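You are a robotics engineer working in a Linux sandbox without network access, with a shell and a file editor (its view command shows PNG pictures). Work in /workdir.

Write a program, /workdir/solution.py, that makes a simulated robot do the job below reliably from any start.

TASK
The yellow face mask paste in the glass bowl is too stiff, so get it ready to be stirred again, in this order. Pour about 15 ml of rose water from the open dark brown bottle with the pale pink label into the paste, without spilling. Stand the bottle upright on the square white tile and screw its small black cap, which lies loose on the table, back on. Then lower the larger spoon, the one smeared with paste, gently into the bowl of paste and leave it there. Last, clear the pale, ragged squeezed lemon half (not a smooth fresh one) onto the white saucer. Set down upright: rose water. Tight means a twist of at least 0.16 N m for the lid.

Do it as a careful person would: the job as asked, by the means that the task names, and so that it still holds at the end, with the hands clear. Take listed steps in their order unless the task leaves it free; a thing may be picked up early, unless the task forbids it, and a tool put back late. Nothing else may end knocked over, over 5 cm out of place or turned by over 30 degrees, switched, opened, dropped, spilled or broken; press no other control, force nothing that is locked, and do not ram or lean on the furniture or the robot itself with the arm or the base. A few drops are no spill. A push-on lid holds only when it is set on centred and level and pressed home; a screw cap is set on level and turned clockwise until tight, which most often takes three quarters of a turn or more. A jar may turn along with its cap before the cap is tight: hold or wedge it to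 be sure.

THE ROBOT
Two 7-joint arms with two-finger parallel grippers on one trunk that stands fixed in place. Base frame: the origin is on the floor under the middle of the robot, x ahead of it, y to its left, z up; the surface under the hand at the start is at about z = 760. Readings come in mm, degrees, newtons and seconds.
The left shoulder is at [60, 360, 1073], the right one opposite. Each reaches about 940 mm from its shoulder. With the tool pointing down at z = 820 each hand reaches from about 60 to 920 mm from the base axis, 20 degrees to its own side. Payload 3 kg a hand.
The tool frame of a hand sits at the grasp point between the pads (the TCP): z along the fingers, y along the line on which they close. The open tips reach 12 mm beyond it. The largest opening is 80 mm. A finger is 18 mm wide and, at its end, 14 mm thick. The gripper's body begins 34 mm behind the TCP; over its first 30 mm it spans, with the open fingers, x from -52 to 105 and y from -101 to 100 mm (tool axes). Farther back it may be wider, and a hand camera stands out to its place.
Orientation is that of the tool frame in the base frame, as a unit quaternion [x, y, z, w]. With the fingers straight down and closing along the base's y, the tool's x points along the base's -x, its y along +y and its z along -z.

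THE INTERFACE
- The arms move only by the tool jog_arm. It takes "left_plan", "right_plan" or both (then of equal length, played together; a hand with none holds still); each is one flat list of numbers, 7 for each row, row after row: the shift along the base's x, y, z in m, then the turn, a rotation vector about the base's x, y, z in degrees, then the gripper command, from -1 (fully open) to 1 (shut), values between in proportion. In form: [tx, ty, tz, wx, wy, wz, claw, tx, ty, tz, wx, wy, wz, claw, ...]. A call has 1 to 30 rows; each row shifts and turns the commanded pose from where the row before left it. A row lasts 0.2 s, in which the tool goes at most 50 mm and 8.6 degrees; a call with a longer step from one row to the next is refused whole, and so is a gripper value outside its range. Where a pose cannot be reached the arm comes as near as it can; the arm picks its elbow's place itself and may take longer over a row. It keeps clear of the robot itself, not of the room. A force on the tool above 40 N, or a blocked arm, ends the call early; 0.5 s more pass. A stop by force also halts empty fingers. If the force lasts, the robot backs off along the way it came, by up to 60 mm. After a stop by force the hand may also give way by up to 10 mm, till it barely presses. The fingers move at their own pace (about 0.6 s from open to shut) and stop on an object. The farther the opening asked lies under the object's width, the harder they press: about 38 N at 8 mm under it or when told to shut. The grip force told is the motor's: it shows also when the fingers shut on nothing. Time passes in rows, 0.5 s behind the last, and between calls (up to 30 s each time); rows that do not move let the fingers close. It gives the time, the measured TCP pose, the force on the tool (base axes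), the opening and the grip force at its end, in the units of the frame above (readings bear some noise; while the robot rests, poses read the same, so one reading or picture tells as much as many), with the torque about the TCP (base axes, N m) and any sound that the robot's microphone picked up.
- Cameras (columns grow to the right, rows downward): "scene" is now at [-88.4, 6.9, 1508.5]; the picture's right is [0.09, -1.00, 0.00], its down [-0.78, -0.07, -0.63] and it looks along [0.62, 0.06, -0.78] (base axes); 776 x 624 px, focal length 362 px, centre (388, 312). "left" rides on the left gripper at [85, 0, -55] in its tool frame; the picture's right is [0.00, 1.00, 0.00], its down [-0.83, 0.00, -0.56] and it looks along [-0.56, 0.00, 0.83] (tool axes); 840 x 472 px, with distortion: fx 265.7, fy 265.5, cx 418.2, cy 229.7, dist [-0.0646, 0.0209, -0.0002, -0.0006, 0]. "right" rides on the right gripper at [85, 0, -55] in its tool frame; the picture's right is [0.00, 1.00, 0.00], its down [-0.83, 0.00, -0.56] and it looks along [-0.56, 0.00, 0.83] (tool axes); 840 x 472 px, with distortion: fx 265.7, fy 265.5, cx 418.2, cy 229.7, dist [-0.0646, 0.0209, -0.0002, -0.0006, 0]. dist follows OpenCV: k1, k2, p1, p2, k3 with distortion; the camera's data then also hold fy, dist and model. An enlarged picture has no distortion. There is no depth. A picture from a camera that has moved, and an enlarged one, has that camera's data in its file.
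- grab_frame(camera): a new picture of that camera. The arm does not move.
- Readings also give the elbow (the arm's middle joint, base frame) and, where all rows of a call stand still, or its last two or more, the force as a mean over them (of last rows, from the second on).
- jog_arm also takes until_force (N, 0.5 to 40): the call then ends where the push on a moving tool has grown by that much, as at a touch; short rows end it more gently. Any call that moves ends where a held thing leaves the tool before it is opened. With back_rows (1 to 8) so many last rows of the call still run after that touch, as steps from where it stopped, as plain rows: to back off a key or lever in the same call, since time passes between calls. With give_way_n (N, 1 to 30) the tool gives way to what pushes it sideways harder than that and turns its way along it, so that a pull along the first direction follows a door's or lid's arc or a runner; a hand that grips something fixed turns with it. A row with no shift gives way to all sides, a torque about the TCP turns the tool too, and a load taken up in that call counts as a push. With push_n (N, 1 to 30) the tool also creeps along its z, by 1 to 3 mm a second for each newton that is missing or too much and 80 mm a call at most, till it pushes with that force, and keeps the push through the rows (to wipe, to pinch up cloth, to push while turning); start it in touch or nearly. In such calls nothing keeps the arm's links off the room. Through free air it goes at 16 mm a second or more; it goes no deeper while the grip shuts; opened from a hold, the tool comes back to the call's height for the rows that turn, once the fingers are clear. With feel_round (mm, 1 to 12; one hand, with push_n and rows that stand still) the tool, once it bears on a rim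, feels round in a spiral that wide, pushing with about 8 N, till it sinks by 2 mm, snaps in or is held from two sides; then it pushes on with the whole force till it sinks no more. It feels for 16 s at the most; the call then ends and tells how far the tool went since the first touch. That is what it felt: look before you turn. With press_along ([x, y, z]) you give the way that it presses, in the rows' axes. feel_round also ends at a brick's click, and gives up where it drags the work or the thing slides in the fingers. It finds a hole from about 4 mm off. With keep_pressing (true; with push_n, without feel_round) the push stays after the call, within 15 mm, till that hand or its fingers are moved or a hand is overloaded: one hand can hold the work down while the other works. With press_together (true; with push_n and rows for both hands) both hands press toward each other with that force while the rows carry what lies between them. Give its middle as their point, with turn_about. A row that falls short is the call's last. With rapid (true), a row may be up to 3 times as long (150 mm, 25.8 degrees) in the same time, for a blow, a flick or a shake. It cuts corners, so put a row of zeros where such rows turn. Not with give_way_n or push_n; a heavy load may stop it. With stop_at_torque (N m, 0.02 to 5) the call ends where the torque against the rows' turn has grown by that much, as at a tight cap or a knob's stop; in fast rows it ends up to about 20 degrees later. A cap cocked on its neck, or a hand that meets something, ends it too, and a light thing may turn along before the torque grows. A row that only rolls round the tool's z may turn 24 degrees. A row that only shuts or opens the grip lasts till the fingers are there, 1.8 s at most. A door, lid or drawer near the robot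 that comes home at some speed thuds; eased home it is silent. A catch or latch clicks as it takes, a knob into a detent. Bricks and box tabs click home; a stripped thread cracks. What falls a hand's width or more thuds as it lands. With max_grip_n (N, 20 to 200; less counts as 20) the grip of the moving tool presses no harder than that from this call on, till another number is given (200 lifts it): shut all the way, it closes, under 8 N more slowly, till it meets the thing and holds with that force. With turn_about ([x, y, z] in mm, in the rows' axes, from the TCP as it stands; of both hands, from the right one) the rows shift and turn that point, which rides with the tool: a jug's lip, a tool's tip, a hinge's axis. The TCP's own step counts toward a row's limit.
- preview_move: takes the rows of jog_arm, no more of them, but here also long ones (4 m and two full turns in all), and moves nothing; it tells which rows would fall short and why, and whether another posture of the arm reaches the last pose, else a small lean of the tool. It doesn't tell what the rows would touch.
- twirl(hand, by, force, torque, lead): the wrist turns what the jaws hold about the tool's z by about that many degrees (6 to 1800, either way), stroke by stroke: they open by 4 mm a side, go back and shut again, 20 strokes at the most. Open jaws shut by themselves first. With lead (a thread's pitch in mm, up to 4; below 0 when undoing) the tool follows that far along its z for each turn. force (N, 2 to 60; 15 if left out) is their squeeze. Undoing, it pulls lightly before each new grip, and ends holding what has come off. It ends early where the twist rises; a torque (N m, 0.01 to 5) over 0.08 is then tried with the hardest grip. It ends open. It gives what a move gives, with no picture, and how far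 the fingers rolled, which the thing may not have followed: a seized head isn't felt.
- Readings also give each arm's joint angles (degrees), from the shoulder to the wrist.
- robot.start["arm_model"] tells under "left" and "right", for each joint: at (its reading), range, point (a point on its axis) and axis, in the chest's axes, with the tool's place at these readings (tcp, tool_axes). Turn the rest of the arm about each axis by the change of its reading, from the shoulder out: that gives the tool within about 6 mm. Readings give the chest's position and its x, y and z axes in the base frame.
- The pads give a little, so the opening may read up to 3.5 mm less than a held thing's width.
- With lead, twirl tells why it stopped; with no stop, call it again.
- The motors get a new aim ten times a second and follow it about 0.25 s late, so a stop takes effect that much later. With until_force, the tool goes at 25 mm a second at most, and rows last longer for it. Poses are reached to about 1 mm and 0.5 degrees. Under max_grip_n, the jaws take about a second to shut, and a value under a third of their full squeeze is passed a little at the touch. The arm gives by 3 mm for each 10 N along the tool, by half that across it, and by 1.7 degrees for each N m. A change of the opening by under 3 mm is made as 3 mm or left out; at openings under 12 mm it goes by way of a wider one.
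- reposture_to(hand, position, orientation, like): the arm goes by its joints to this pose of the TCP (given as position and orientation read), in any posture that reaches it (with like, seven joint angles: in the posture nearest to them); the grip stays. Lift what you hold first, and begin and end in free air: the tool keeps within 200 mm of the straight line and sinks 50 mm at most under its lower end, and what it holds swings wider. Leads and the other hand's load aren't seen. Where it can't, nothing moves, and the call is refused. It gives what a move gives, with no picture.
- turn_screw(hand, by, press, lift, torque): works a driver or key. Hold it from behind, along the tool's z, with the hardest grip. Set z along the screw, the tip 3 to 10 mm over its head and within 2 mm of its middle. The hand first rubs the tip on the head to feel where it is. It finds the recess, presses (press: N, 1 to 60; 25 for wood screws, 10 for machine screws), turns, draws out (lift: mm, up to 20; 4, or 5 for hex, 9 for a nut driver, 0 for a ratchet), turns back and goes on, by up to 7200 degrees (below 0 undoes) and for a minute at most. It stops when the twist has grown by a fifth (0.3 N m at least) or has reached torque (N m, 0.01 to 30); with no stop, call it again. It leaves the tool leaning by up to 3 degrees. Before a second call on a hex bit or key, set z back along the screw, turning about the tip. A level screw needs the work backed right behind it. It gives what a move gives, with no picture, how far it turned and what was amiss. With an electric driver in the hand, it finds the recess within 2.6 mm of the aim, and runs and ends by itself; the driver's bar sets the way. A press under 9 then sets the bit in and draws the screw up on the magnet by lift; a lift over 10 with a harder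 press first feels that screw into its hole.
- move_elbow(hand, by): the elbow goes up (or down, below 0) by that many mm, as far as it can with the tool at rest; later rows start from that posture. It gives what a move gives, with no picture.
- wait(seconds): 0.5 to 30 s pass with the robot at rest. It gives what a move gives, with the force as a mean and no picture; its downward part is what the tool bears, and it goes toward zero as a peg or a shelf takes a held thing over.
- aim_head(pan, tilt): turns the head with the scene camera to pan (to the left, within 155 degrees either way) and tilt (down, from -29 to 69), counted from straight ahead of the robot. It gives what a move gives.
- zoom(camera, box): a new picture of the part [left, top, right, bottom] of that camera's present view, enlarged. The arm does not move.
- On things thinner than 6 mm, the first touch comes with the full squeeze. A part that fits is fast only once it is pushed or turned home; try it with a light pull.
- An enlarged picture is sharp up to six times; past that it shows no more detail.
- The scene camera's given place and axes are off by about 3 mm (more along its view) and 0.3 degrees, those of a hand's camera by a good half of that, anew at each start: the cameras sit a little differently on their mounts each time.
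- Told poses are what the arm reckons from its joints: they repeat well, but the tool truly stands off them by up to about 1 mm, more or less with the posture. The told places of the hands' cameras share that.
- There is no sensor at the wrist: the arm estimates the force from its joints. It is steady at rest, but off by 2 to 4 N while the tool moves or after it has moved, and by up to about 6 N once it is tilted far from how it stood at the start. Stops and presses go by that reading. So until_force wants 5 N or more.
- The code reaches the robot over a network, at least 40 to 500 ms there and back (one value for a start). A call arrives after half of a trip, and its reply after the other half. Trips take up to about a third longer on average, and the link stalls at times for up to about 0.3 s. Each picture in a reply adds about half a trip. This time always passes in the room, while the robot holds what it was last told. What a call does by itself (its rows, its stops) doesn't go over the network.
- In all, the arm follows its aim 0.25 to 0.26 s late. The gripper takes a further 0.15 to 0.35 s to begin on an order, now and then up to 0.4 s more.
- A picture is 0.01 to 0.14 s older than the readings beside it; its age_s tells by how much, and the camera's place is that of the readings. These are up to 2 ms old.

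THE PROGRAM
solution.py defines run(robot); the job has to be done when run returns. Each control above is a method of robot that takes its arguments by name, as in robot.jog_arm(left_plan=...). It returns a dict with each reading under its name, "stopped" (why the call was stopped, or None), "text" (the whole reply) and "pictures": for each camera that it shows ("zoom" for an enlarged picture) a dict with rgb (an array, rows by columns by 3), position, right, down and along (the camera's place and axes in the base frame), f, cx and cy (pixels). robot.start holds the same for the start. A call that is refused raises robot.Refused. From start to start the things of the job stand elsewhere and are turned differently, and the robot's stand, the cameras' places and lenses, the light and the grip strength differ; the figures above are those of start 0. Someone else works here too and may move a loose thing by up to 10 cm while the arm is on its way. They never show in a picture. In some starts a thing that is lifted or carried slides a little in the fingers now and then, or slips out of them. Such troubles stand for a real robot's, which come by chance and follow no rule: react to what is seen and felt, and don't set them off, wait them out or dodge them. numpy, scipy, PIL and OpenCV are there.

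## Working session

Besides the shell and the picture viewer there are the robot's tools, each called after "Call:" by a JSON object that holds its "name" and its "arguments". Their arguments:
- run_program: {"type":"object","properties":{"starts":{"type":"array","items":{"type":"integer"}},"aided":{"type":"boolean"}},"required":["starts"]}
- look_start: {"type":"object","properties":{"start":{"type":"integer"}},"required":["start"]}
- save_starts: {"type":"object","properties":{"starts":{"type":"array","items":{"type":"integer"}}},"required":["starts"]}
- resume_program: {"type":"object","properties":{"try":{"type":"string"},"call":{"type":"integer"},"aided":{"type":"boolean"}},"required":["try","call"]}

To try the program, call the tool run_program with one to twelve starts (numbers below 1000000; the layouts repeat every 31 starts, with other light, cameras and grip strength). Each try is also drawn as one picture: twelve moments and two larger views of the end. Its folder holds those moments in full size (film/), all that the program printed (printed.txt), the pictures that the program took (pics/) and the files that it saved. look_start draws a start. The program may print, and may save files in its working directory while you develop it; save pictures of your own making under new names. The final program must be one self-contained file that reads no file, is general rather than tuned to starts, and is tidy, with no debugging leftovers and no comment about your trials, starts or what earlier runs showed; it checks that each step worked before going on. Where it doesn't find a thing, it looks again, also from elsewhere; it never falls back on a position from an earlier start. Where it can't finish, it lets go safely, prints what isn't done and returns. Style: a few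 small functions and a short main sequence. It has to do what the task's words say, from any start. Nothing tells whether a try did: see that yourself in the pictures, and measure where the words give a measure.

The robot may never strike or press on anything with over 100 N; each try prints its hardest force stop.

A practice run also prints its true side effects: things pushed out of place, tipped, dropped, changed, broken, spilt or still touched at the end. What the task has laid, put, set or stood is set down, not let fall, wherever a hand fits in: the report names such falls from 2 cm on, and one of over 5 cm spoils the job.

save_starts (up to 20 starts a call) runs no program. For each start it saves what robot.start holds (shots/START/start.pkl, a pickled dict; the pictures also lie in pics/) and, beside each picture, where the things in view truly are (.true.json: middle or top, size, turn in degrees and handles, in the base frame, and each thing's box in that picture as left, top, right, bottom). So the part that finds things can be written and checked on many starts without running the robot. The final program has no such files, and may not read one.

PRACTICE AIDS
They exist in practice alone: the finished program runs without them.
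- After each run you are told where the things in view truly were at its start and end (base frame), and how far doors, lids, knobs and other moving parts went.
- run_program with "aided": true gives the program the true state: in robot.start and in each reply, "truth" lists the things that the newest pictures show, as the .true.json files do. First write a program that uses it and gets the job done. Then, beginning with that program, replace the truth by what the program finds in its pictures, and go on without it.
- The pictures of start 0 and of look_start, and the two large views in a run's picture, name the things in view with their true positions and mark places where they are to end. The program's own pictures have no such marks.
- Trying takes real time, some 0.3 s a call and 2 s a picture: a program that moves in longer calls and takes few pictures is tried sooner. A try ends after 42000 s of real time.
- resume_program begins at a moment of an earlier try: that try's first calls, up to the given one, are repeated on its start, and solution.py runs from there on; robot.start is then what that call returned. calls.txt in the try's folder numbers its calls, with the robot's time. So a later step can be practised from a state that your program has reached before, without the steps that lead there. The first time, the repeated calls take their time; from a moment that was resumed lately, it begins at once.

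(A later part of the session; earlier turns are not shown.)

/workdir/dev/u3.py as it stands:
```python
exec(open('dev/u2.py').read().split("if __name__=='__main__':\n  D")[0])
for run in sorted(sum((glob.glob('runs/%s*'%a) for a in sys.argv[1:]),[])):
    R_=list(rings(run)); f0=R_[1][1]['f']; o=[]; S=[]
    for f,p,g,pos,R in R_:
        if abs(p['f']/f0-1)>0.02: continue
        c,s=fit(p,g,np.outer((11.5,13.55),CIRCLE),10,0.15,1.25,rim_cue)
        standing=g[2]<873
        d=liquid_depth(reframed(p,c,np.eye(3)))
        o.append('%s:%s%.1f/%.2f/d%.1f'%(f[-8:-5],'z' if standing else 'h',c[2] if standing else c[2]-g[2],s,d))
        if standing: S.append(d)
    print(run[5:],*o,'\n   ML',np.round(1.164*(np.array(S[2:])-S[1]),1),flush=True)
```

Call:
{"name": "run_program", "arguments": {"starts": [1008,1009,1010,1011,1012,1013,1014,1016,1017,1018,1019,1021]}}

```text
start 1008: the program ran to its end; ended at 520 s after 340 calls; force stops 0; side effects: none; picture: runs/039_start1008/film.png
truly, at the start (base frame, mm): rose water bottle middle [474.0, -230.0, 811.0], turned -75.0 degrees; glass mixing bowl middle [827.0, 1.0, 784.0], turned 44.0 degrees; white test tile middle [716.0, -187.0, 763.0], turned -134.0 degrees; dessert spoon middle [588.0, -83.0, 767.0], turned -73.0 degrees; squeezed lemon half middle [668.0, 125.0, 775.0]; saucer middle [825.0, 231.0, 770.0], turned 62.0 degrees; lid middle [405.0, -455.0, 841.0], turned 110.0 degrees; lid middle [490.0, 10.0, 770.0], turned 90.0 degrees; teaspoon middle [535.0, -435.0, 767.0], turned 98.0 degrees; lid middle [525.0, -585.0, 829.0], turned 130.0 degrees; cornflour tub middle [405.0, -455.0, 801.0], turned 110.0 degrees; lid middle [410.0, -575.0, 852.0], turned 125.0 degrees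; lemon juicer middle [660.0, -550.0, 797.0], turned 120.0 degrees; turmeric jar middle [525.0, -585.0, 796.0], turned 130.0 degrees; fresh lemon half middle [835.0, -355.0, 774.0]; dial middle [515.0, 485.0, 808.0], turned to 0.0 degrees (shut 0.0, open 355.0)
truly, at the end (base frame, mm): rose water bottle middle [717.0, -185.0, 818.0], turned -174.0 degrees; glass mixing bowl middle [827.0, 1.0, 784.0], turned 44.0 degrees; white test tile middle [716.0, -187.0, 763.0], turned -134.0 degrees; dessert spoon middle [779.0, -5.0, 803.0], turned 9.0 degrees; squeezed lemon half middle [823.0, 232.0, 779.0]; saucer middle [825.0, 231.0, 770.0], turned 62.0 degrees; lid middle [405.0, -455.0, 841.0], turned 110.0 degrees; lid middle [410.0, -575.0, 852.0], turned 125.0 degrees; cornflour tub middle [405.0, -455.0, 801.0], turned 110.0 degrees; dial middle [515.0, 485.0, 808.0], turned to 0.0 degrees (shut 0.0, open 355.0); lid middle [525.0, -585.0, 829.0], turned 130.0 degrees; honey jar middle [410.0, -575.0, 808.0], turned 125.0 degrees; kitchen timer middle [515.0, 485.0, 777.0], turned 70.0 degrees; teaspoon middle [535.0, -435.0, 767.0], turned 98.0 degrees; turmeric jar middle [525.0, -585.0, 796.0], turned 130.0 degrees; kitchen scale middle [465.0, 635.0, 769.0], turned 90.0 degrees
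truly, parts that move: dial turns from 0 (shut) to 355 (open) degrees: 0 at the start, 0 to 0 on the way, 0 at the end; kitchen scale tare button slides from 0 (shut) to 2 (open) mm: -0 at the start, -0 to -0 on the way, -0 at the end
Trying to pour the rose water: the top of the bottle is not where it should be
Done.

start 1009: the program ran to its end; ended at 548 s after 320 calls; force stops 0; side effects: none; picture: runs/039_start1009/film.png
truly, at the start (base frame, mm): rose water bottle middle [661.0, -123.0, 811.0], turned 40.0 degrees; glass mixing bowl middle [790.0, -23.0, 784.0], turned 23.0 degrees; white test tile middle [478.0, -196.0, 763.0], turned 5.0 degrees; dessert spoon middle [318.0, 214.0, 767.0], turned 52.0 degrees; squeezed lemon half middle [568.0, 125.0, 775.0]; saucer middle [751.0, 243.0, 770.0], turned -33.0 degrees; fresh lemon half middle [735.0, -355.0, 774.0]; empty glass bowl middle [575.0, 475.0, 784.0], turned 90.0 degrees; teaspoon middle [435.0, -435.0, 767.0], turned 98.0 degrees; fresh lemon half middle [755.0, -445.0, 773.0]; lemon juicer middle [560.0, -550.0, 797.0], turned 120.0 degrees; lid middle [305.0, -455.0, 841.0], turned 110.0 degrees; lid middle [565.0, 600.0, 842.0], turned 90.0 degrees; dial middle [415.0, 485.0, 808.0], turned to 0.0 degrees (shut 0.0, open 355.0); lid middle [425.0, -585.0, 829.0], turned 130.0 degrees; cornflour tub middle [305.0, -455.0, 801.0], turned 110.0 degrees
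truly, at the end (base frame, mm): rose water bottle middle [478.0, -194.0, 818.0], turned 34.0 degrees; glass mixing bowl middle [790.0, -23.0, 784.0], turned 23.0 degrees; white test tile middle [478.0, -196.0, 763.0], turned 5.0 degrees; dessert spoon middle [748.0, 3.0, 803.0], turned -31.0 degrees; squeezed lemon half middle [754.0, 242.0, 779.0]; saucer middle [752.0, 243.0, 770.0], turned -33.0 degrees; lid middle [305.0, -455.0, 841.0], turned 110.0 degrees; lid middle [310.0, -575.0, 852.0], turned 125.0 degrees; dial middle [415.0, 485.0, 808.0], turned to 0.0 degrees (shut 0.0, open 355.0); lid middle [425.0, -585.0, 829.0], turned 130.0 degrees; cornflour tub middle [305.0, -455.0, 801.0], turned 110.0 degrees; kitchen timer middle [415.0, 485.0, 777.0], turned 70.0 degrees; teaspoon middle [435.0, -435.0, 767.0], turned 98.0 degrees; lid middle [565.0, 600.0, 842.0], turned 90.0 degrees; honey jar middle [310.0, -575.0, 808.0], turned 125.0 degrees; turmeric jar middle [425.0, -585.0, 796.0], turned 130.0 degrees
truly, parts that move: dial turns from 0 (shut) to 355 (open) degrees: 0 at the start, 0 to 0 on the way, 0 at the end; kitchen scale tare button slides from 0 (shut) to 2 (open) mm: -0 at the start, -0 to -0 on the way, -0 at the end
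Trying to lay the spoon in the bowl: the right arm has stopped in row 5 (right hand): the held thing left the tool; the commanded pose is now the measured one
Done.

start 1010: the program ran to its end; ended at 475 s after 268 calls; force stops 0; side effects: none; picture: runs/039_start1010/film.png
truly, at the start (base frame, mm): rose water bottle middle [691.0, -83.0, 811.0], turned -84.0 degrees; glass mixing bowl middle [676.0, -238.0, 784.0], turned 68.0 degrees; white test tile middle [419.0, -311.0, 763.0], turned 157.0 degrees; dessert spoon middle [354.0, 216.0, 767.0], turned -55.0 degrees; squeezed lemon half middle [568.0, 25.0, 775.0]; saucer middle [814.0, 116.0, 770.0], turned -167.0 degrees; lid middle [390.0, -90.0, 770.0], turned 90.0 degrees; teaspoon middle [435.0, -535.0, 767.0], turned 98.0 degrees; fresh lemon half middle [735.0, -455.0, 774.0]; lid middle [305.0, -555.0, 841.0], turned 110.0 degrees; dial middle [415.0, 385.0, 808.0], turned to 0.0 degrees (shut 0.0, open 355.0); empty glass bowl middle [575.0, 375.0, 784.0], turned 90.0 degrees; cornflour tub middle [305.0, -555.0, 801.0], turned 110.0 degrees
truly, at the end (base frame, mm): rose water bottle middle [420.0, -310.0, 818.0], turned -114.0 degrees; glass mixing bowl middle [676.0, -238.0, 784.0], turned 68.0 degrees; white test tile middle [419.0, -311.0, 763.0], turned 157.0 degrees; dessert spoon middle [714.0, -269.0, 803.0], turned 140.0 degrees; squeezed lemon half middle [813.0, 117.0, 779.0]; saucer middle [813.0, 115.0, 770.0], turned -167.0 degrees; lid middle [420.0, -310.0, 863.0], turned 160.0 degrees; lid middle [305.0, -555.0, 841.0], turned 110.0 degrees; dial middle [415.0, 385.0, 808.0], turned to 0.0 degrees (shut 0.0, open 355.0); lid middle [565.0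, 500.0, 842.0], turned 90.0 degrees; kitchen timer middle [415.0, 385.0, 777.0], turned 70.0 degrees; cornflour tub middle [305.0, -555.0, 801.0], turned 110.0 degrees; kitchen scale middle [365.0, 535.0, 769.0], turned 90.0 degrees; teaspoon middle [435.0, -535.0, 767.0], turned 98.0 degrees; lid middle [310.0, -675.0, 852.0], turned 125.0 degrees; small glass jar middle [565.0, 500.0, 803.0], turned 90.0 degrees
truly, parts that move: dial turns from 0 (shut) to 355 (open) degrees: 0 at the start, 0 to 0 on the way, 0 at the end; kitchen scale tare button slides from 0 (shut) to 2 (open) mm: -0 at the start, -0 to -0 on the way, -0 at the end
Done.

start 1011: the program ran to its end; ended at 428 s after 272 calls; force stops 0; side effects: none; picture: runs/039_start1011/film.png
truly, at the start (base frame, mm): rose water bottle middle [494.0, 107.0, 811.0], turned 125.0 degrees; glass mixing bowl middle [719.0, -156.0, 784.0], turned -104.0 degrees; white test tile middle [392.0, -237.0, 763.0], turned 79.0 degrees; dessert spoon middle [383.0, 166.0, 767.0], turned 103.0 degrees; squeezed lemon half middle [618.0, 125.0, 775.0]; saucer middle [879.0, 320.0, 770.0], turned 69.0 degrees; fresh lemon half middle [785.0, -355.0, 774.0]; teaspoon middle [485.0, -435.0, 767.0], turned 98.0 degrees; dial middle [465.0, 485.0, 808.0], turned to 0.0 degrees (shut 0.0, open 355.0); fresh lemon half middle [805.0, -445.0, 773.0]; kitchen timer middle [465.0, 485.0, 777.0], turned 70.0 degrees; lid middle [355.0, -455.0, 841.0], turned 110.0 degrees; lemon juicer middle [610.0, -550.0, 797.0], turned 120.0 degrees; lid middle [440.0, 10.0, 770.0], turned 90.0 degrees; empty glass bowl middle [625.0, 475.0, 784.0], turned 90.0 degrees; lid middle [475.0, -585.0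, 829.0], turned 130.0 degrees
truly, at the end (base frame, mm): rose water bottle middle [391.0, -238.0, 818.0], turned 95.0 degrees; glass mixing bowl middle [719.0, -156.0, 784.0], turned -104.0 degrees; white test tile middle [392.0, -237.0, 763.0], turned 79.0 degrees; dessert spoon middle [767.0, -164.0, 803.0], turned 170.0 degrees; squeezed lemon half middle [873.0, 324.0, 779.0]; saucer middle [879.0, 321.0, 770.0], turned 69.0 degrees; lid middle [355.0, -455.0, 841.0], turned 110.0 degrees; lid middle [360.0, -575.0, 852.0], turned 125.0 degrees; dial middle [465.0, 485.0, 808.0], turned to 0.0 degrees (shut 0.0, open 355.0); lid middle [391.0, -238.0, 863.0], turned 158.0 degrees; cornflour tub middle [355.0, -455.0, 801.0], turned 110.0 degrees; lid middle [475.0, -585.0, 829.0], turned 130.0 degrees; honey jar middle [360.0, -575.0, 808.0], turned 125.0 degrees; kitchen timer middle [465.0, 485.0, 777.0], turned 70.0 degrees; teaspoon middle [485.0, -435.0, 767.0], turned 98.0 degrees; turmeric jar middle [475.0, -585.0, 796.0], turned 130.0 degrees
truly, parts that move: dial turns from 0 (shut) to 355 (open) degrees: 0 at the start, 0 to 0 on the way, 0 at the end; kitchen scale tare button slides from 0 (shut) to 2 (open) mm: -0 at the start, -0 to -0 on the way, -0 at the end
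Done.

start 1012: the program ran to its end; ended at 510 s after 277 calls; force stops 0; side effects: none; picture: runs/039_start1012/film.png
truly, at the start (base frame, mm): rose water bottle middle [591.0, 100.0, 811.0], turned 167.0 degrees; glass mixing bowl middle [771.0, -102.0, 784.0], turned 32.0 degrees; white test tile middle [640.0, -284.0, 763.0], turned -33.0 degrees; dessert spoon middle [498.0, 272.0, 767.0], turned 140.0 degrees; squeezed lemon half middle [718.0, 76.0, 775.0]; saucer middle [889.0, 210.0, 770.0], turned -26.0 degrees; dial middle [565.0, 435.0, 808.0], turned to 0.0 degrees (shut 0.0, open 355.0); kitchen timer middle [565.0, 435.0, 777.0], turned 70.0 degrees; empty glass bowl middle [725.0, 425.0, 784.0], turned 90.0 degrees; lid middle [540.0, -40.0, 770.0], turned 90.0 degrees; lid middle [715.0, 550.0, 842.0], turned 90.0 degrees; small glass jar middle [715.0, 550.0, 803.0], turned 90.0 degrees; kitchen scale middle [515.0, 585.0, 769.0], turned 90.0 degrees; lid middle [455.0, -505.0, 841.0], turned 110.0 degrees; kitchen scale tare button middle [601.0, 640.0, 779.0], slid to -0.0 (shut 0.0, open 2.0)
truly, at the end (base frame, mm): rose water bottle middle [641.0, -286.0, 818.0], turned 165.0 degrees; glass mixing bowl middle [771.0, -102.0, 784.0], turned 32.0 degrees; white test tile middle [640.0, -284.0, 763.0], turned -33.0 degrees; dessert spoon middle [814.0, -125.0, 802.0], turned 151.0 degrees; squeezed lemon half middle [880.0, 209.0, 779.0]; saucer middle [888.0, 211.0, 770.0], turned -26.0 degrees; lid middle [455.0, -505.0, 841.0], turned 110.0 degrees; lid middle [460.0, -625.0, 852.0], turned 125.0 degrees; cornflour tub middle [455.0, -505.0, 801.0], turned 110.0 degrees; dial middle [565.0, 435.0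, 808.0], turned to 0.0 degrees (shut 0.0, open 355.0); honey jar middle [460.0, -625.0, 808.0], turned 125.0 degrees; kitchen timer middle [565.0, 435.0, 777.0], turned 70.0 degrees; lid middle [641.0, -286.0, 863.0], turned 149.0 degrees; lid middle [575.0, -635.0, 829.0], turned 130.0 degrees; kitchen scale middle [515.0, 585.0, 769.0], turned 90.0 degrees; teaspoon middle [585.0, -485.0, 767.0], turned 98.0 degrees
truly, parts that move: dial turns from 0 (shut) to 355 (open) degrees: 0 at the start, 0 to 0 on the way, 0 at the end; kitchen scale tare button slides from 0 (shut) to 2 (open) mm: -0 at the start, -0 to -0 on the way, -0 at the end
Done.

start 1013: the program ran to its end; ended at 566 s after 384 calls; force stops 0; side effects: none; picture: runs/039_start1013/film.png
truly, at the start (base frame, mm): rose water bottle middle [362.0, -141.0, 811.0], turned -78.0 degrees; glass mixing bowl middle [706.0, 25.0, 784.0], turned 142.0 degrees; white test tile middle [609.0, -188.0, 763.0], turned 58.0 degrees; dessert spoon middle [346.0, 185.0, 767.0], turned -90.0 degrees; squeezed lemon half middle [568.0, 125.0, 775.0]; saucer middle [802.0, 225.0, 770.0], turned -64.0 degrees; dial middle [415.0, 485.0, 808.0], turned to 0.0 degrees (shut 0.0, open 355.0); empty glass bowl middle [575.0, 475.0, 784.0], turned 90.0 degrees; kitchen timer middle [415.0, 485.0, 777.0], turned 70.0 degrees; lid middle [390.0, 10.0, 770.0], turned 90.0 degrees; fresh lemon half middle [735.0, -355.0, 774.0]; lid middle [565.0, 600.0, 842.0], turned 90.0 degrees; fresh lemon half middle [756.0, -445.0, 773.0]; teaspoon middle [435.0, -435.0, 767.0], turned 98.0 degrees
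truly, at the end (base frame, mm): rose water bottle middle [609.0, -187.0, 818.0], turned -93.0 degrees; glass mixing bowl middle [706.0, 25.0, 784.0], turned 142.0 degrees; white test tile middle [609.0, -188.0, 763.0], turned 58.0 degrees; dessert spoon middle [753.0, 10.0, 803.0], turned 159.0 degrees; squeezed lemon half middle [801.0, 222.0, 779.0]; saucer middle [802.0, 226.0, 770.0], turned -64.0 degrees; lid middle [305.0, -455.0, 841.0], turned 110.0 degrees; lid middle [310.0, -575.0, 852.0], turned 125.0 degrees; dial middle [415.0, 485.0, 808.0], turned to 0.0 degrees (shut 0.0, open 355.0); lid middle [425.0, -585.0, 829.0], turned 130.0 degrees; cornflour tub middle [305.0, -455.0, 801.0], turned 110.0 degrees; kitchen timer middle [415.0, 485.0, 777.0], turned 70.0 degrees; teaspoon middle [435.0, -435.0, 767.0], turned 98.0 degrees; lid middle [565.0, 600.0, 842.0], turned 90.0 degrees; honey jar middle [310.0, -575.0, 808.0], turned 125.0 degrees; turmeric jar middle [425.0, -585.0, 796.0], turned 130.0 degrees
truly, parts that move: dial turns from 0 (shut) to 355 (open) degrees: 0 at the start, 0 to 0 on the way, 0 at the end; kitchen scale tare button slides from 0 (shut) to 2 (open) mm: -0 at the start, -0 to -0 on the way, -0 at the end
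Trying to lay the spoon in the bowl: the right arm has stopped in row 7 (right hand): the held thing left the tool; the commanded pose is now the measured one
Trying to lay the spoon in the bowl: the right arm has stopped in row 7 (right hand): the held thing left the tool; the commanded pose is now the measured one
Trying to lay the spoon in the bowl: the right arm has stopped in row 5 (right hand): the held thing left the tool; the commanded pose is now the measured one
Done.

start 1014: the program ran to its end; ended at 517 s after 305 calls; force stops 0; side effects: none; picture: runs/039_start1014/film.png
truly, at the start (base frame, mm): rose water bottle middle [514.0, -2.0, 811.0], turned -112.0 degrees; glass mixing bowl middle [685.0, -81.0, 784.0], turned 70.0 degrees; white test tile middle [514.0, -295.0, 763.0], turned -33.0 degrees; dessert spoon middle [368.0, 117.0, 767.0], turned -147.0 degrees; squeezed lemon half middle [618.0, 75.0, 775.0]; saucer middle [629.0, 229.0, 770.0], turned 109.0 degrees; empty glass bowl middle [625.0, 425.0, 784.0], turned 90.0 degrees; dial middle [465.0, 435.0, 808.0], turned to 0.0 degrees (shut 0.0, open 355.0); teaspoon middle [485.0, -485.0, 767.0], turned 98.0 degrees; lid middle [355.0, -505.0, 841.0], turned 110.0 degrees; lid middle [615.0, 550.0, 842.0], turned 90.0 degrees; kitchen timer middle [465.0, 435.0, 777.0], turned 70.0 degrees; small glass jar middle [615.0, 550.0, 803.0], turned 90.0 degrees; cornflour tub middle [355.0, -505.0, 801.0], turned 110.0 degrees; fresh lemon half middle [785.0, -405.0, 774.0]; lid middle [475.0, -635.0, 829.0], turned 130.0 degrees
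truly, at the end (base frame, mm): rose water bottle middle [517.0, -298.0, 818.0], turned -157.0 degrees; glass mixing bowl middle [685.0, -81.0, 784.0], turned 70.0 degrees; white test tile middle [514.0, -295.0, 763.0], turned -33.0 degrees; dessert spoon middle [717.0, -44.0, 802.0], turned -130.0 degrees; squeezed lemon half middle [634.0, 228.0, 779.0]; saucer middle [629.0, 229.0, 770.0], turned 109.0 degrees; lid middle [355.0, -505.0, 841.0], turned 110.0 degrees; lid middle [517.0, -298.0, 863.0], turned 160.0 degrees; dial middle [465.0, 435.0, 808.0], turned to 0.0 degrees (shut 0.0, open 355.0); lid middle [360.0, -625.0, 852.0], turned 125.0 degrees; cornflour tub middle [355.0, -505.0, 801.0], turned 110.0 degrees; kitchen timer middle [465.0, 435.0, 777.0], turned 70.0 degrees; lid middle [475.0, -635.0, 829.0], turned 130.0 degrees; teaspoon middle [485.0, -485.0, 767.0], turned 98.0 degrees; lid middle [615.0, 550.0, 842.0], turned 90.0 degrees; honey jar middle [360.0, -625.0, 808.0], turned 125.0 degrees
truly, parts that move: dial turns from 0 (shut) to 355 (open) degrees: 0 at the start, 0 to 0 on the way, 0 at the end; kitchen scale tare button slides from 0 (shut) to 2 (open) mm: -0 at the start, -0 to -0 on the way, -0 at the end
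Trying to lay the spoon in the bowl: the right arm has stopped in row 5 (right hand): the held thing left the tool; the commanded pose is now the measured one
Done.

start 1016: the program ran to its end; ended at 486 s after 271 calls; force stops 0; side effects: none; picture: runs/039_start1016/film.png
truly, at the start (base frame, mm): rose water bottle middle [537.0, -309.0, 811.0], turned 27.0 degrees; glass mixing bowl middle [843.0, -219.0, 784.0], turned 34.0 degrees; white test tile middle [587.0, -178.0, 763.0], turned 38.0 degrees; dessert spoon middle [413.0, 21.0, 767.0], turned 151.0 degrees; squeezed lemon half middle [618.0, 25.0, 775.0]; saucer middle [582.0, 193.0, 770.0], turned -178.0 degrees; lid middle [355.0, -555.0, 841.0], turned 110.0 degrees; cornflour tub middle [355.0, -555.0, 801.0], turned 110.0 degrees; teaspoon middle [485.0, -535.0, 767.0], turned 98.0 degrees; lid middle [360.0, -675.0, 852.0], turned 125.0 degrees; lid middle [440.0, -90.0, 770.0], turned 90.0 degrees; lid middle [475.0, -685.0, 829.0], turned 130.0 degrees; honey jar middle [360.0, -675.0, 808.0], turned 125.0 degrees; turmeric jar middle [475.0, -685.0, 796.0], turned 130.0 degrees; dial middle [465.0, 385.0, 808.0], turned to 0.0 degrees (shut 0.0, open 355.0); lemon juicer middle [610.0, -650.0, 797.0], turned 120.0 degrees
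truly, at the end (base frame, mm): rose water bottle middle [589.0, -177.0, 818.0], turned 45.0 degrees; glass mixing bowl middle [843.0, -219.0, 784.0], turned 34.0 degrees; white test tile middle [587.0, -178.0, 763.0], turned 38.0 degrees; dessert spoon middle [801.0, -193.0, 803.0], turned -30.0 degrees; squeezed lemon half middle [584.0, 196.0, 779.0]; saucer middle [582.0, 194.0, 770.0], turned -178.0 degrees; lid middle [355.0, -555.0, 841.0], turned 110.0 degrees; dial middle [465.0, 385.0, 808.0], turned to 0.0 degrees (shut 0.0, open 355.0); cornflour tub middle [355.0, -555.0, 801.0], turned 110.0 degrees; kitchen timer middle [465.0, 385.0, 777.0], turned 70.0 degrees; lid middle [615.0, 500.0, 842.0], turned 90.0 degrees; lid middle [360.0, -675.0, 852.0], turned 125.0 degrees; kitchen scale middle [415.0, 535.0, 769.0], turned 90.0 degrees; teaspoon middle [485.0, -535.0, 767.0], turned 98.0 degrees; lid middle [475.0, -685.0, 829.0], turned 130.0 degrees; kitchen scale tare button middle [501.0, 590.0, 779.0], slid to -0.0 (shut 0.0, open 2.0)
truly, parts that move: dial turns from 0 (shut) to 355 (open) degrees: 0 at the start, 0 to 0 on the way, 0 at the end; kitchen scale tare button slides from 0 (shut) to 2 (open) mm: -0 at the start, -0 to -0 on the way, -0 at the end
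Done.

start 1017: the program ran to its end; ended at 484 s after 282 calls; force stops 0; side effects: none; picture: runs/039_start1017/film.png
truly, at the start (base frame, mm): rose water bottle middle [318.0, -113.0, 811.0], turned 64.0 degrees; glass mixing bowl middle [743.0, -140.0, 784.0], turned 57.0 degrees; white test tile middle [475.0, -124.0, 763.0], turned 1.0 degrees; dessert spoon middle [369.0, 83.0, 767.0], turned 149.0 degrees; squeezed lemon half middle [568.0, 25.0, 775.0]; saucer middle [713.0, 118.0, 770.0], turned -167.0 degrees; lid middle [305.0, -555.0, 841.0], turned 110.0 degrees; teaspoon middle [435.0, -535.0, 767.0], turned 98.0 degrees; lid middle [390.0, -90.0, 770.0], turned 90.0 degrees; dial middle [415.0, 385.0, 808.0], turned to 0.0 degrees (shut 0.0, open 355.0); empty glass bowl middle [575.0, 375.0, 784.0], turned 90.0 degrees; cornflour tub middle [305.0, -555.0, 801.0], turned 110.0 degrees; kitchen timer middle [415.0, 385.0, 777.0], turned 70.0 degrees; fresh lemon half middle [735.0, -455.0, 774.0]
truly, at the end (base frame, mm): rose water bottle middle [474.0, -124.0, 818.0], turned 32.0 degrees; glass mixing bowl middle [743.0, -140.0, 784.0], turned 57.0 degrees; white test tile middle [475.0, -124.0, 763.0], turned 1.0 degrees; dessert spoon middle [701.0, -115.0, 803.0], turned -29.0 degrees; squeezed lemon half middle [713.0, 116.0, 779.0]; saucer middle [714.0, 119.0, 770.0], turned -167.0 degrees; lid middle [305.0, -555.0, 841.0], turned 110.0 degrees; dial middle [415.0, 385.0, 808.0], turned to 0.0 degrees (shut 0.0, open 355.0); lid middle [565.0, 500.0, 842.0], turned 90.0 degrees; kitchen timer middle [415.0, 385.0, 777.0], turned 70.0 degrees; cornflour tub middle [305.0, -555.0, 801.0], turned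 110.0 degrees; kitchen scale middle [365.0, 535.0, 769.0], turned 90.0 degrees; teaspoon middle [435.0, -535.0, 767.0], turned 98.0 degrees; lid middle [310.0, -675.0, 852.0], turned 125.0 degrees; small glass jar middle [565.0, 500.0, 803.0], turned 90.0 degrees; kitchen scale tare button middle [451.0, 590.0, 779.0], slid to -0.0 (shut 0.0, open 2.0)
truly, parts that move: dial turns from 0 (shut) to 355 (open) degrees: 0 at the start, 0 to 0 on the way, 0 at the end; kitchen scale tare button slides from 0 (shut) to 2 (open) mm: -0 at the start, -0 to -0 on the way, -0 at the end
Done.

start 1018: the program ran to its end; ended at 573 s after 340 calls; force stops 0; side effects: none; picture: runs/039_start1018/film.png
truly, at the start (base frame, mm): rose water bottle middle [638.0, -123.0, 811.0], turned -58.0 degrees; glass mixing bowl middle [852.0, 36.0, 784.0], turned -81.0 degrees; white test tile middle [540.0, -251.0, 763.0], turned 130.0 degrees; dessert spoon middle [470.0, 289.0, 767.0], turned -75.0 degrees; squeezed lemon half middle [668.0, 125.0, 775.0]; saucer middle [923.0, 356.0, 770.0], turned -59.0 degrees; lid middle [405.0, -455.0, 841.0], turned 110.0 degrees; teaspoon middle [535.0, -435.0, 767.0], turned 98.0 degrees; lid middle [490.0, 10.0, 770.0], turned 90.0 degrees; empty glass bowl middle [675.0, 475.0, 784.0], turned 90.0 degrees; cornflour tub middle [405.0, -455.0, 801.0], turned 110.0 degrees; dial middle [515.0, 485.0, 808.0], turned to 0.0 degrees (shut 0.0, open 355.0); kitchen timer middle [515.0, 485.0, 777.0], turned 70.0 degrees; lid middle [665.0, 600.0, 842.0], turned 90.0 degrees; lid middle [410.0, -575.0, 852.0], turned 125.0 degrees; lid middle [525.0, -585.0, 829.0], turned 130.0 degrees
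truly, at the end (base frame, mm): rose water bottle middle [540.0, -250.0, 818.0], turned -125.0 degrees; glass mixing bowl middle [852.0, 36.0, 784.0], turned -81.0 degrees; white test tile middle [540.0, -251.0, 763.0], turned 129.0 degrees; dessert spoon middle [806.0, 20.0, 802.0], turned 19.0 degrees; squeezed lemon half middle [915.0, 353.0, 779.0]; saucer middle [922.0, 356.0, 770.0], turned -59.0 degrees; lid middle [405.0, -455.0, 841.0], turned 110.0 degrees; lid middle [410.0, -575.0, 852.0], turned 125.0 degrees; cornflour tub middle [405.0, -455.0, 801.0], turned 110.0 degrees; dial middle [515.0, 485.0, 808.0], turned to 0.0 degrees (shut 0.0, open 355.0); lid middle [540.0, -250.0, 863.0], turned 153.0 degrees; lid middle [525.0, -585.0, 829.0], turned 130.0 degrees; honey jar middle [410.0, -575.0, 808.0], turned 125.0 degrees; kitchen timer middle [515.0, 485.0, 777.0], turned 70.0 degrees; teaspoon middle [535.0, -435.0, 767.0], turned 98.0 degrees; turmeric jar middle [525.0, -585.0, 796.0], turned 130.0 degrees
truly, parts that move: dial turns from 0 (shut) to 355 (open) degrees: 0 at the start, 0 to 0 on the way, 0 at the end; kitchen scale tare button slides from 0 (shut) to 2 (open) mm: -0 at the start, -0 to -0 on the way, -0 at the end
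Trying to lay the spoon in the bowl: the spoon seems to have been moved
Done.

start 1019: the program ran to its end; ended at 612 s after 304 calls; force stops 0; side effects: none; picture: runs/039_start1019/film.png
truly, at the start (base frame, mm): rose water bottle middle [397.0, -166.0, 811.0], turned 74.0 degrees; glass mixing bowl middle [688.0, -211.0, 784.0], turned -52.0 degrees; white test tile middle [499.0, -159.0, 763.0], turned -96.0 degrees; dessert spoon middle [376.0, 101.0, 767.0], turned -90.0 degrees; squeezed lemon half middle [568.0, 25.0, 775.0]; saucer middle [639.0, 184.0, 770.0], turned -116.0 degrees; teaspoon middle [435.0, -535.0, 767.0], turned 98.0 degrees; fresh lemon half middle [735.0, -455.0, 774.0]; lid middle [305.0, -555.0, 841.0], turned 110.0 degrees; lemon juicer middle [560.0, -650.0, 797.0], turned 120.0 degrees; fresh lemon half middle [756.0, -545.0, 773.0]; lid middle [425.0, -685.0, 829.0], turned 130.0 degrees; cornflour tub middle [305.0, -555.0, 801.0], turned 110.0 degrees; turmeric jar middle [425.0, -685.0, 796.0], turned 130.0 degrees; lemon middle [750.0, -660.0, 788.0], turned 160.0 degrees; empty glass bowl middle [575.0, 375.0, 784.0], turned 90.0 degrees
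truly, at the end (base frame, mm): rose water bottle middle [500.0, -154.0, 818.0], turned 65.0 degrees; glass mixing bowl middle [688.0, -211.0, 784.0], turned -52.0 degrees; white test tile middle [499.0, -159.0, 763.0], turned -96.0 degrees; dessert spoon middle [734.0, -195.0, 803.0], turned -160.0 degrees; squeezed lemon half middle [637.0, 185.0, 779.0]; saucer middle [640.0, 183.0, 770.0], turned -116.0 degrees; lid middle [305.0, -555.0, 841.0], turned 110.0 degrees; dial middle [415.0, 385.0, 808.0], turned to 0.0 degrees (shut 0.0, open 355.0); lid middle [565.0, 500.0, 842.0], turned 90.0 degrees; kitchen timer middle [415.0, 385.0, 777.0], turned 70.0 degrees; cornflour tub middle [305.0, -555.0, 801.0], turned 110.0 degrees; teaspoon middle [435.0, -535.0, 767.0], turned 98.0 degrees; kitchen scale middle [365.0, 535.0, 769.0], turned 90.0 degrees; lid middle [310.0, -675.0, 852.0], turned 125.0 degrees; small glass jar middle [565.0, 500.0, 803.0], turned 90.0 degrees; kitchen scale tare button middle [451.0, 590.0, 779.0], slid to -0.0 (shut 0.0, open 2.0)
truly, parts that move: dial turns from 0 (shut) to 355 (open) degrees: 0 at the start, 0 to 0 on the way, 0 at the end; kitchen scale tare button slides from 0 (shut) to 2 (open) mm: -0 at the start, -0 to -0 on the way, -0 at the end
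Trying to lay the spoon in the bowl: the right arm has stopped in row 4 (right hand): the held thing left the tool; the commanded pose is now the measured one
Done.

start 1021: the program ran to its end; ended at 486 s after 268 calls; force stops 0; side effects: none; picture: runs/039_start1021/film.png
truly, at the start (base frame, mm): rose water bottle middle [605.0, -199.0, 811.0], turned -38.0 degrees; glass mixing bowl middle [750.0, -108.0, 784.0], turned -158.0 degrees; white test tile middle [526.0, -103.0, 763.0], turned -87.0 degrees; dessert spoon middle [463.0, 175.0, 767.0], turned -49.0 degrees; squeezed lemon half middle [718.0, 125.0, 775.0]; saucer middle [874.0, 258.0, 770.0], turned 172.0 degrees; lid middle [455.0, -455.0, 841.0], turned 110.0 degrees; cornflour tub middle [455.0, -455.0, 801.0], turned 110.0 degrees; teaspoon middle [585.0, -435.0, 767.0], turned 98.0 degrees; lid middle [540.0, 10.0, 770.0], turned 90.0 degrees; lid middle [460.0, -575.0, 852.0], turned 125.0 degrees; lid middle [575.0, -585.0, 829.0], turned 130.0 degrees; dial middle [565.0, 485.0, 808.0], turned to 0.0 degrees (shut 0.0, open 355.0); empty glass bowl middle [725.0, 475.0, 784.0], turned 90.0 degrees; honey jar middle [460.0, -575.0, 808.0], turned 125.0 degrees; kitchen timer middle [565.0, 485.0, 777.0], turned 70.0 degrees
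truly, at the end (base frame, mm): rose water bottle middle [528.0, -104.0, 818.0], turned -46.0 degrees; glass mixing bowl middle [750.0, -108.0, 784.0], turned -158.0 degrees; white test tile middle [526.0, -103.0, 763.0], turned -88.0 degrees; dessert spoon middle [781.0, -146.0, 803.0], turned 129.0 degrees; squeezed lemon half middle [863.0, 256.0, 779.0]; saucer middle [874.0, 259.0, 770.0], turned 172.0 degrees; lid middle [455.0, -455.0, 841.0], turned 110.0 degrees; lid middle [460.0, -575.0, 852.0], turned 125.0 degrees; cornflour tub middle [455.0, -455.0, 801.0], turned 110.0 degrees; honey jar middle [460.0, -575.0, 808.0], turned 125.0 degrees; dial middle [565.0, 485.0, 808.0], turned to 0.0 degrees (shut 0.0, open 355.0); lid middle [575.0, -585.0, 829.0], turned 130.0 degrees; kitchen timer middle [565.0, 485.0, 777.0], turned 70.0 degrees; turmeric jar middle [575.0, -585.0, 796.0], turned 130.0 degrees; teaspoon middle [585.0, -435.0, 767.0], turned 98.0 degrees; kitchen scale middle [515.0, 635.0, 769.0], turned 90.0 degrees
truly, parts that move: dial turns from 0 (shut) to 355 (open) degrees: 0 at the start, 0 to 0 on the way, 0 at the end
Done.
```

```bash
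cd /workdir && (python dev/u3.py 039_start100 039_start1010 039_start1011 039_start1012 039_start1013 > /tmp/a.txt & python dev/u3.py 039_start1014 039_start1016 039_start1017 039_start1018 039_start1019 039_start1021 > /tmp/b.txt; wait); cat /tmp/a.txt /tmp/b.txt | sed -E 's#/[01]\.[0-9]+/d#/#g'
```

```text
039_start1008 033:z864.3/60.4 038:z864.2/60.5 044:h1.2/60.7 048:h-11.0/66.3 093:z864.0/60.4 098:z864.3/60.5 103:h0.1/60.4 107:h0.0/60.6 110:h-0.0/60.5 114:h-0.0/60.5 132:h-0.3/66.7 134:h-0.3/66.7 151:h-0.2/72.3 153:h-0.2/72.3 170:h-0.1/74.9 172:h-0.1/74.9 173:h-0.1/74.9 183:z871.1/75.2 216:z871.1/74.6 221:z871.5/75.4 
   ML [-0.1  0.  17.1 16.4 17.3]
039_start1009 039:z864.2/52.4 044:z864.4/52.2 050:h0.2/52.2 053:h0.1/52.1 057:h0.1/52.2 061:h0.0/52.0 080:h0.1/60.9 082:h0.1/60.9 099:h0.2/64.6 101:h0.1/64.6 103:h0.1/64.6 114:z871.1/65.3 150:z871.1/65.7 154:z871.0/65.9 
   ML [15.2 15.7 15.9]
039_start1010 033:z863.8/61.9 038:z863.7/61.9 044:h0.1/61.8 047:h0.1/61.8 051:h0.0/61.7 055:h0.0/61.8 074:h-0.1/72.2 077:h-0.1/72.1 095:h-0.1/75.2 097:h-0.0/75.2 098:h-0.0/75.1 109:z870.7/75.6 139:z871.0/74.3 144:z871.2/75.1 
   ML [15.9 14.4 15.4]
039_start1011 036:z863.9/59.3 041:z863.7/59.3 047:h0.4/59.1 050:h0.5/59.2 054:h0.5/59.2 058:h0.5/59.2 077:h0.5/68.0 080:h0.5/68.1 097:h0.5/70.3 100:h0.5/70.3 101:h0.5/70.3 112:z870.9/71.7 143:z871.2/71.5 148:z870.9/71.6 
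   ML [14.4 14.2 14.3]
039_start1012 040:z863.6/50.7 046:z863.5/50.5 052:h0.3/50.4 055:h0.3/50.4 059:h0.3/50.5 063:h0.3/50.6 082:h0.3/62.6 084:h0.3/62.6 101:h0.4/66.2 103:h0.4/66.2 104:h0.4/66.2 115:z870.2/65.0 150:z870.9/64.8 154:z870.6/64.7 
   ML [16.9 16.6 16.5]
039_start1013 037:z864.6/58.0 042:z864.3/58.3 048:h0.3/58.2 051:h0.3/58.2 055:h0.3/58.1 059:h0.3/58.2 078:h0.1/68.9 081:h0.1/68.9 098:h0.1/73.1 101:h0.1/73.1 102:h0.1/73.1 113:z871.3/71.2 148:z871.1/70.6 152:z871.5/71.2 
   ML [15.  14.3 15. ]
039_start1014 035:z864.1/47.4 041:z864.2/47.5 047:h0.3/47.3 050:h0.3/47.3 054:h0.2/47.4 058:h0.2/47.4 077:h0.3/58.6 080:h0.2/58.7 097:h0.4/62.2 099:h0.4/62.3 101:h0.4/62.3 112:z870.9/61.6 142:z871.1/62.0 147:z871.2/62.2 
   ML [16.4 16.9 17.1]
039_start1016 034:z863.9/49.3 039:z863.8/49.3 045:h0.1/48.9 049:h0.1/49.1 052:h0.0/49.1 056:h0.0/49.2 075:h0.2/60.4 077:h0.2/60.4 095:h0.2/62.6 097:h0.3/62.6 098:h0.3/62.6 109:z870.8/61.5 143:z870.2/60.8 148:z870.6/61.4 
   ML [14.2 13.4 14.1]
039_start1017 034:z863.9/60.6 039:z864.0/60.6 045:h0.6/60.9 048:h0.5/60.9 052:h0.5/60.8 056:h0.5/60.8 075:h0.5/70.0 078:h0.5/70.0 095:h0.5/71.2 098:h0.5/71.3 115:h0.5/75.4 117:h0.5/75.5 118:h0.5/75.6 129:z871.1/75.5 159:z871.1/75.5 163:z870.9/75.3 
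   ML [17.3 17.3 17.1]
039_start1018 038:z864.1/50.3 043:z864.4/50.3 048:h0.8/50.4 052:h0.8/50.3 055:h0.9/50.5 059:h0.8/50.2 078:h0.7/61.6 080:h0.7/61.6 097:h0.9/63.9 099:h0.9/64.0 117:h0.7/63.2 119:h0.7/63.2 135:h1.0/66.9 138:h0.9/67.0 139:h1.0/66.9 149:z871.1/65.8 183:z871.5/66.0 187:z871.3/66.2 
   ML [18.  18.3 18.5]
039_start1019 038:z864.5/54.2 043:z864.5/54.2 049:h0.4/54.0 053:h0.2/54.3 056:h0.1/54.2 061:h0.1/54.3 081:h0.1/63.1 083:h0.1/63.1 101:h0.1/69.1 103:h0.2/69.2 104:h0.2/69.2 115:z871.4/69.5 147:z871.5/69.7 151:z871.2/69.6 
   ML [17.8 18.  17.9]
039_start1021 035:z864.4/51.6 041:z864.2/51.7 047:h0.7/51.7 050:h0.7/51.8 054:h0.8/51.8 058:h0.7/51.7 077:h0.8/62.1 079:h0.8/62.1 096:h0.7/68.0 098:h0.7/68.1 100:h0.8/68.0 111:z871.2/65.5 142:z871.4/65.3 147:z871.4/65.6 
   ML [16.1 15.8 16.2]
```

```bash
cd /workdir && awk '$1>195{printf "%s:%s%s ", $1,$2,substr($4,1,1)}' runs/039_start1013/calls.txt; echo; ls runs/039_start1013/pics | grep png | awk -F_ '$1>215' | tr '\n' ' '; ls runs/039_start1013/film; grep -h "left the tool" runs/03[4-7]*/log.txt | grep '!!' | cut -c1-120
```

```text
196:308.5z 197:309.0z 198:309.4z 199:309.9z 200:310.2z 201:313.1z 202:313.8z 203:316.9j 204:321.1p 205:327.1j 206:327.1g 207:327.3z 208:331.1j 209:331.2g 210:331.4z 211:333.3j 212:335.3j 213:336.1j 214:337.3j 215:338.1j 216:339.3j 217:340.9j 218:342.3j 219:343.1j 220:343.9j 221:344.8j 222:345.5j 223:347.1j 224:347.9j 225:348.7j 226:351.6j 227:352.4j 228:355.2r 229:356.3a 230:356.4g 231:356.6z 232:356.9z 233:357.4z 234:357.9z 235:358.5z 236:359.0z 237:359.3z 238:362.5z 239:363.3z 240:366.4j 241:371.5p 242:378.1j 243:378.2g 244:378.3z 245:382.2j 246:382.3g 247:382.4z 248:384.7j 249:386.6j 250:387.4j 251:388.2j 252:389.0j 253:390.2j 254:391.8j 255:393.4j 256:394.2j 257:395.0j 258:395.8j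 259:396.6j 260:398.4j 261:399.2j 262:400.0j 263:402.8j 264:403.6j 265:406.5r 266:407.6a 267:407.7g 268:407.9z 269:408.2z 270:408.7z 271:409.1z 272:409.6z 273:410.1z 274:410.4z 275:413.4z 276:414.1z 277:417.3j 278:421.7p 279:428.3j 280:428.4g 281:428.6z 282:432.4j 283:432.5g 284:432.7z 285:434.6j 286:436.0j 287:436.8j 288:437.6j 289:438.4j 290:439.6j 291:441.4j 292:442.8j 293:443.6j 294:444.4j 295:445.1j 296:446.0j 297:447.8j 298:448.6j 299:449.4j 300:451.6j 301:452.4j 302:455.4r 303:456.5a 304:456.6g 305:456.7z 306:457.1z 307:457.6z 308:458.1z 309:458.6z 310:459.1z 311:459.4z 312:462.6z 313:463.4z 314:466.6j 315:471.4p 316:477.9j 317:478.0g 318:478.3z 319:482.1j 320:482.2g 321:482.4z 322:484.3j 323:486.3j 324:486.6p 325:492.6j 326:492.7g 327:492.9z 328:496.9j 329:498.9j 330:500.1j 331:501.9j 332:503.7j 333:503.8g 334:504.0z 335:504.2z 336:505.4j 337:508.2j 338:509.0j 339:512.8j 340:513.9a 341:514.0g 342:514.2z 343:514.5z 344:515.0z 345:515.5z 346:516.0z 347:516.5z 348:516.9z 349:517.3z 350:518.6p 351:519.6p 352:526.4j 353:527.6j 354:527.7g 355:527.9z 356:529.6j 357:529.7g 358:529.9z 359:531.8j 360:534.0j 361:536.0j 362:536.6p 363:540.4j 364:540.5g 365:540.6z 366:542.5j 367:546.2j 368:547.2j 369:548.8j 370:548.9g 371:549.1z 372:549.3z 373:550.1j 374:551.3j 375:553.1j 376:553.9j 377:554.7j 378:556.3j 379:557.1j 380:557.9j 381:558.7j 382:559.5j 383:560.3j 384:565.7j 
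217_right.png 218_zoom.png 227_scene.png 228_zoom.png 229_zoom.png 230_zoom.png 231_zoom.png 232_zoom.png 233_zoom.png 234_zoom.png 235_zoom.png 236_zoom.png 241_right.png 242_zoom.png 244_right.png 245_zoom.png 266_scene.png 267_zoom.png 268_zoom.png 269_zoom.png 270_zoom.png 271_zoom.png 272_zoom.png 273_zoom.png 274_zoom.png 275_zoom.png 280_right.png 281_zoom.png 283_right.png 284_zoom.png 305_scene.png 306_zoom.png 307_zoom.png 308_zoom.png 309_zoom.png 310_zoom.png 311_zoom.png 312_zoom.png 313_zoom.png 314_zoom.png 318_right.png 319_zoom.png 322_right.png 323_zoom.png 344_scene.png 345_zoom.png 346_zoom.png 347_zoom.png 348_zoom.png 349_zoom.png 350_zoom.png 351_zoom.png 352_zoom.png 353_zoom.png 357_right.png 358_zoom.png 361_right.png 362_zoom.png 367_right.png 368_zoom.png 374_right.png 375_zoom.png 376_zoom.png 383_scene.png 384_zoom.png 385_zoom.png 386_zoom.png 387_zoom.png 388_zoom.png 389_zoom.png 390_zoom.png 391_zoom.png 396_left.png 397_zoom.png 399_left.png 400_zoom.png 406_left.png 407_zoom.png 413_left.png 414_zoom.png 415_zoom.png 00_0s.png
01_17s.png
02_54s.png
03_82s.png
04_124s.png
05_154s.png
06_214s.png
07_266s.png
08_356s.png
09_432s.png
10_514s.png
11_566s.png
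 484.9 #330 !! Trying to lay the spoon in the bowl: the left arm has stopped in row 5 (left hand): the held thing left t
 147.5 #113 !! Trying to pour the rose water: the right arm has stopped in row 10 (right hand): the held thing left the 
 370.2 #237 !! Trying to lay the spoon in the bowl: the left arm has stopped in row 7 (left hand): the held thing left t
 623.3 #341 !! Trying to screw the cap on: the right arm has stopped in row 4 (right hand): the held thing left the tool
 141.3 #82 !! Trying to pour the rose water: the right arm has stopped in row 4 (right hand): the held thing left the to
 377.0 #217 !! Trying to lay the spoon in the bowl: the left arm has stopped in row 6 (left hand): the held thing left t
 348.3 #204 !! Trying to lay the spoon in the bowl: the right arm has stopped in row 7 (right hand): the held thing left
 402.8 #241 !! Trying to lay the spoon in the bowl: the right arm has stopped in row 10 (right hand): the held thing lef
```

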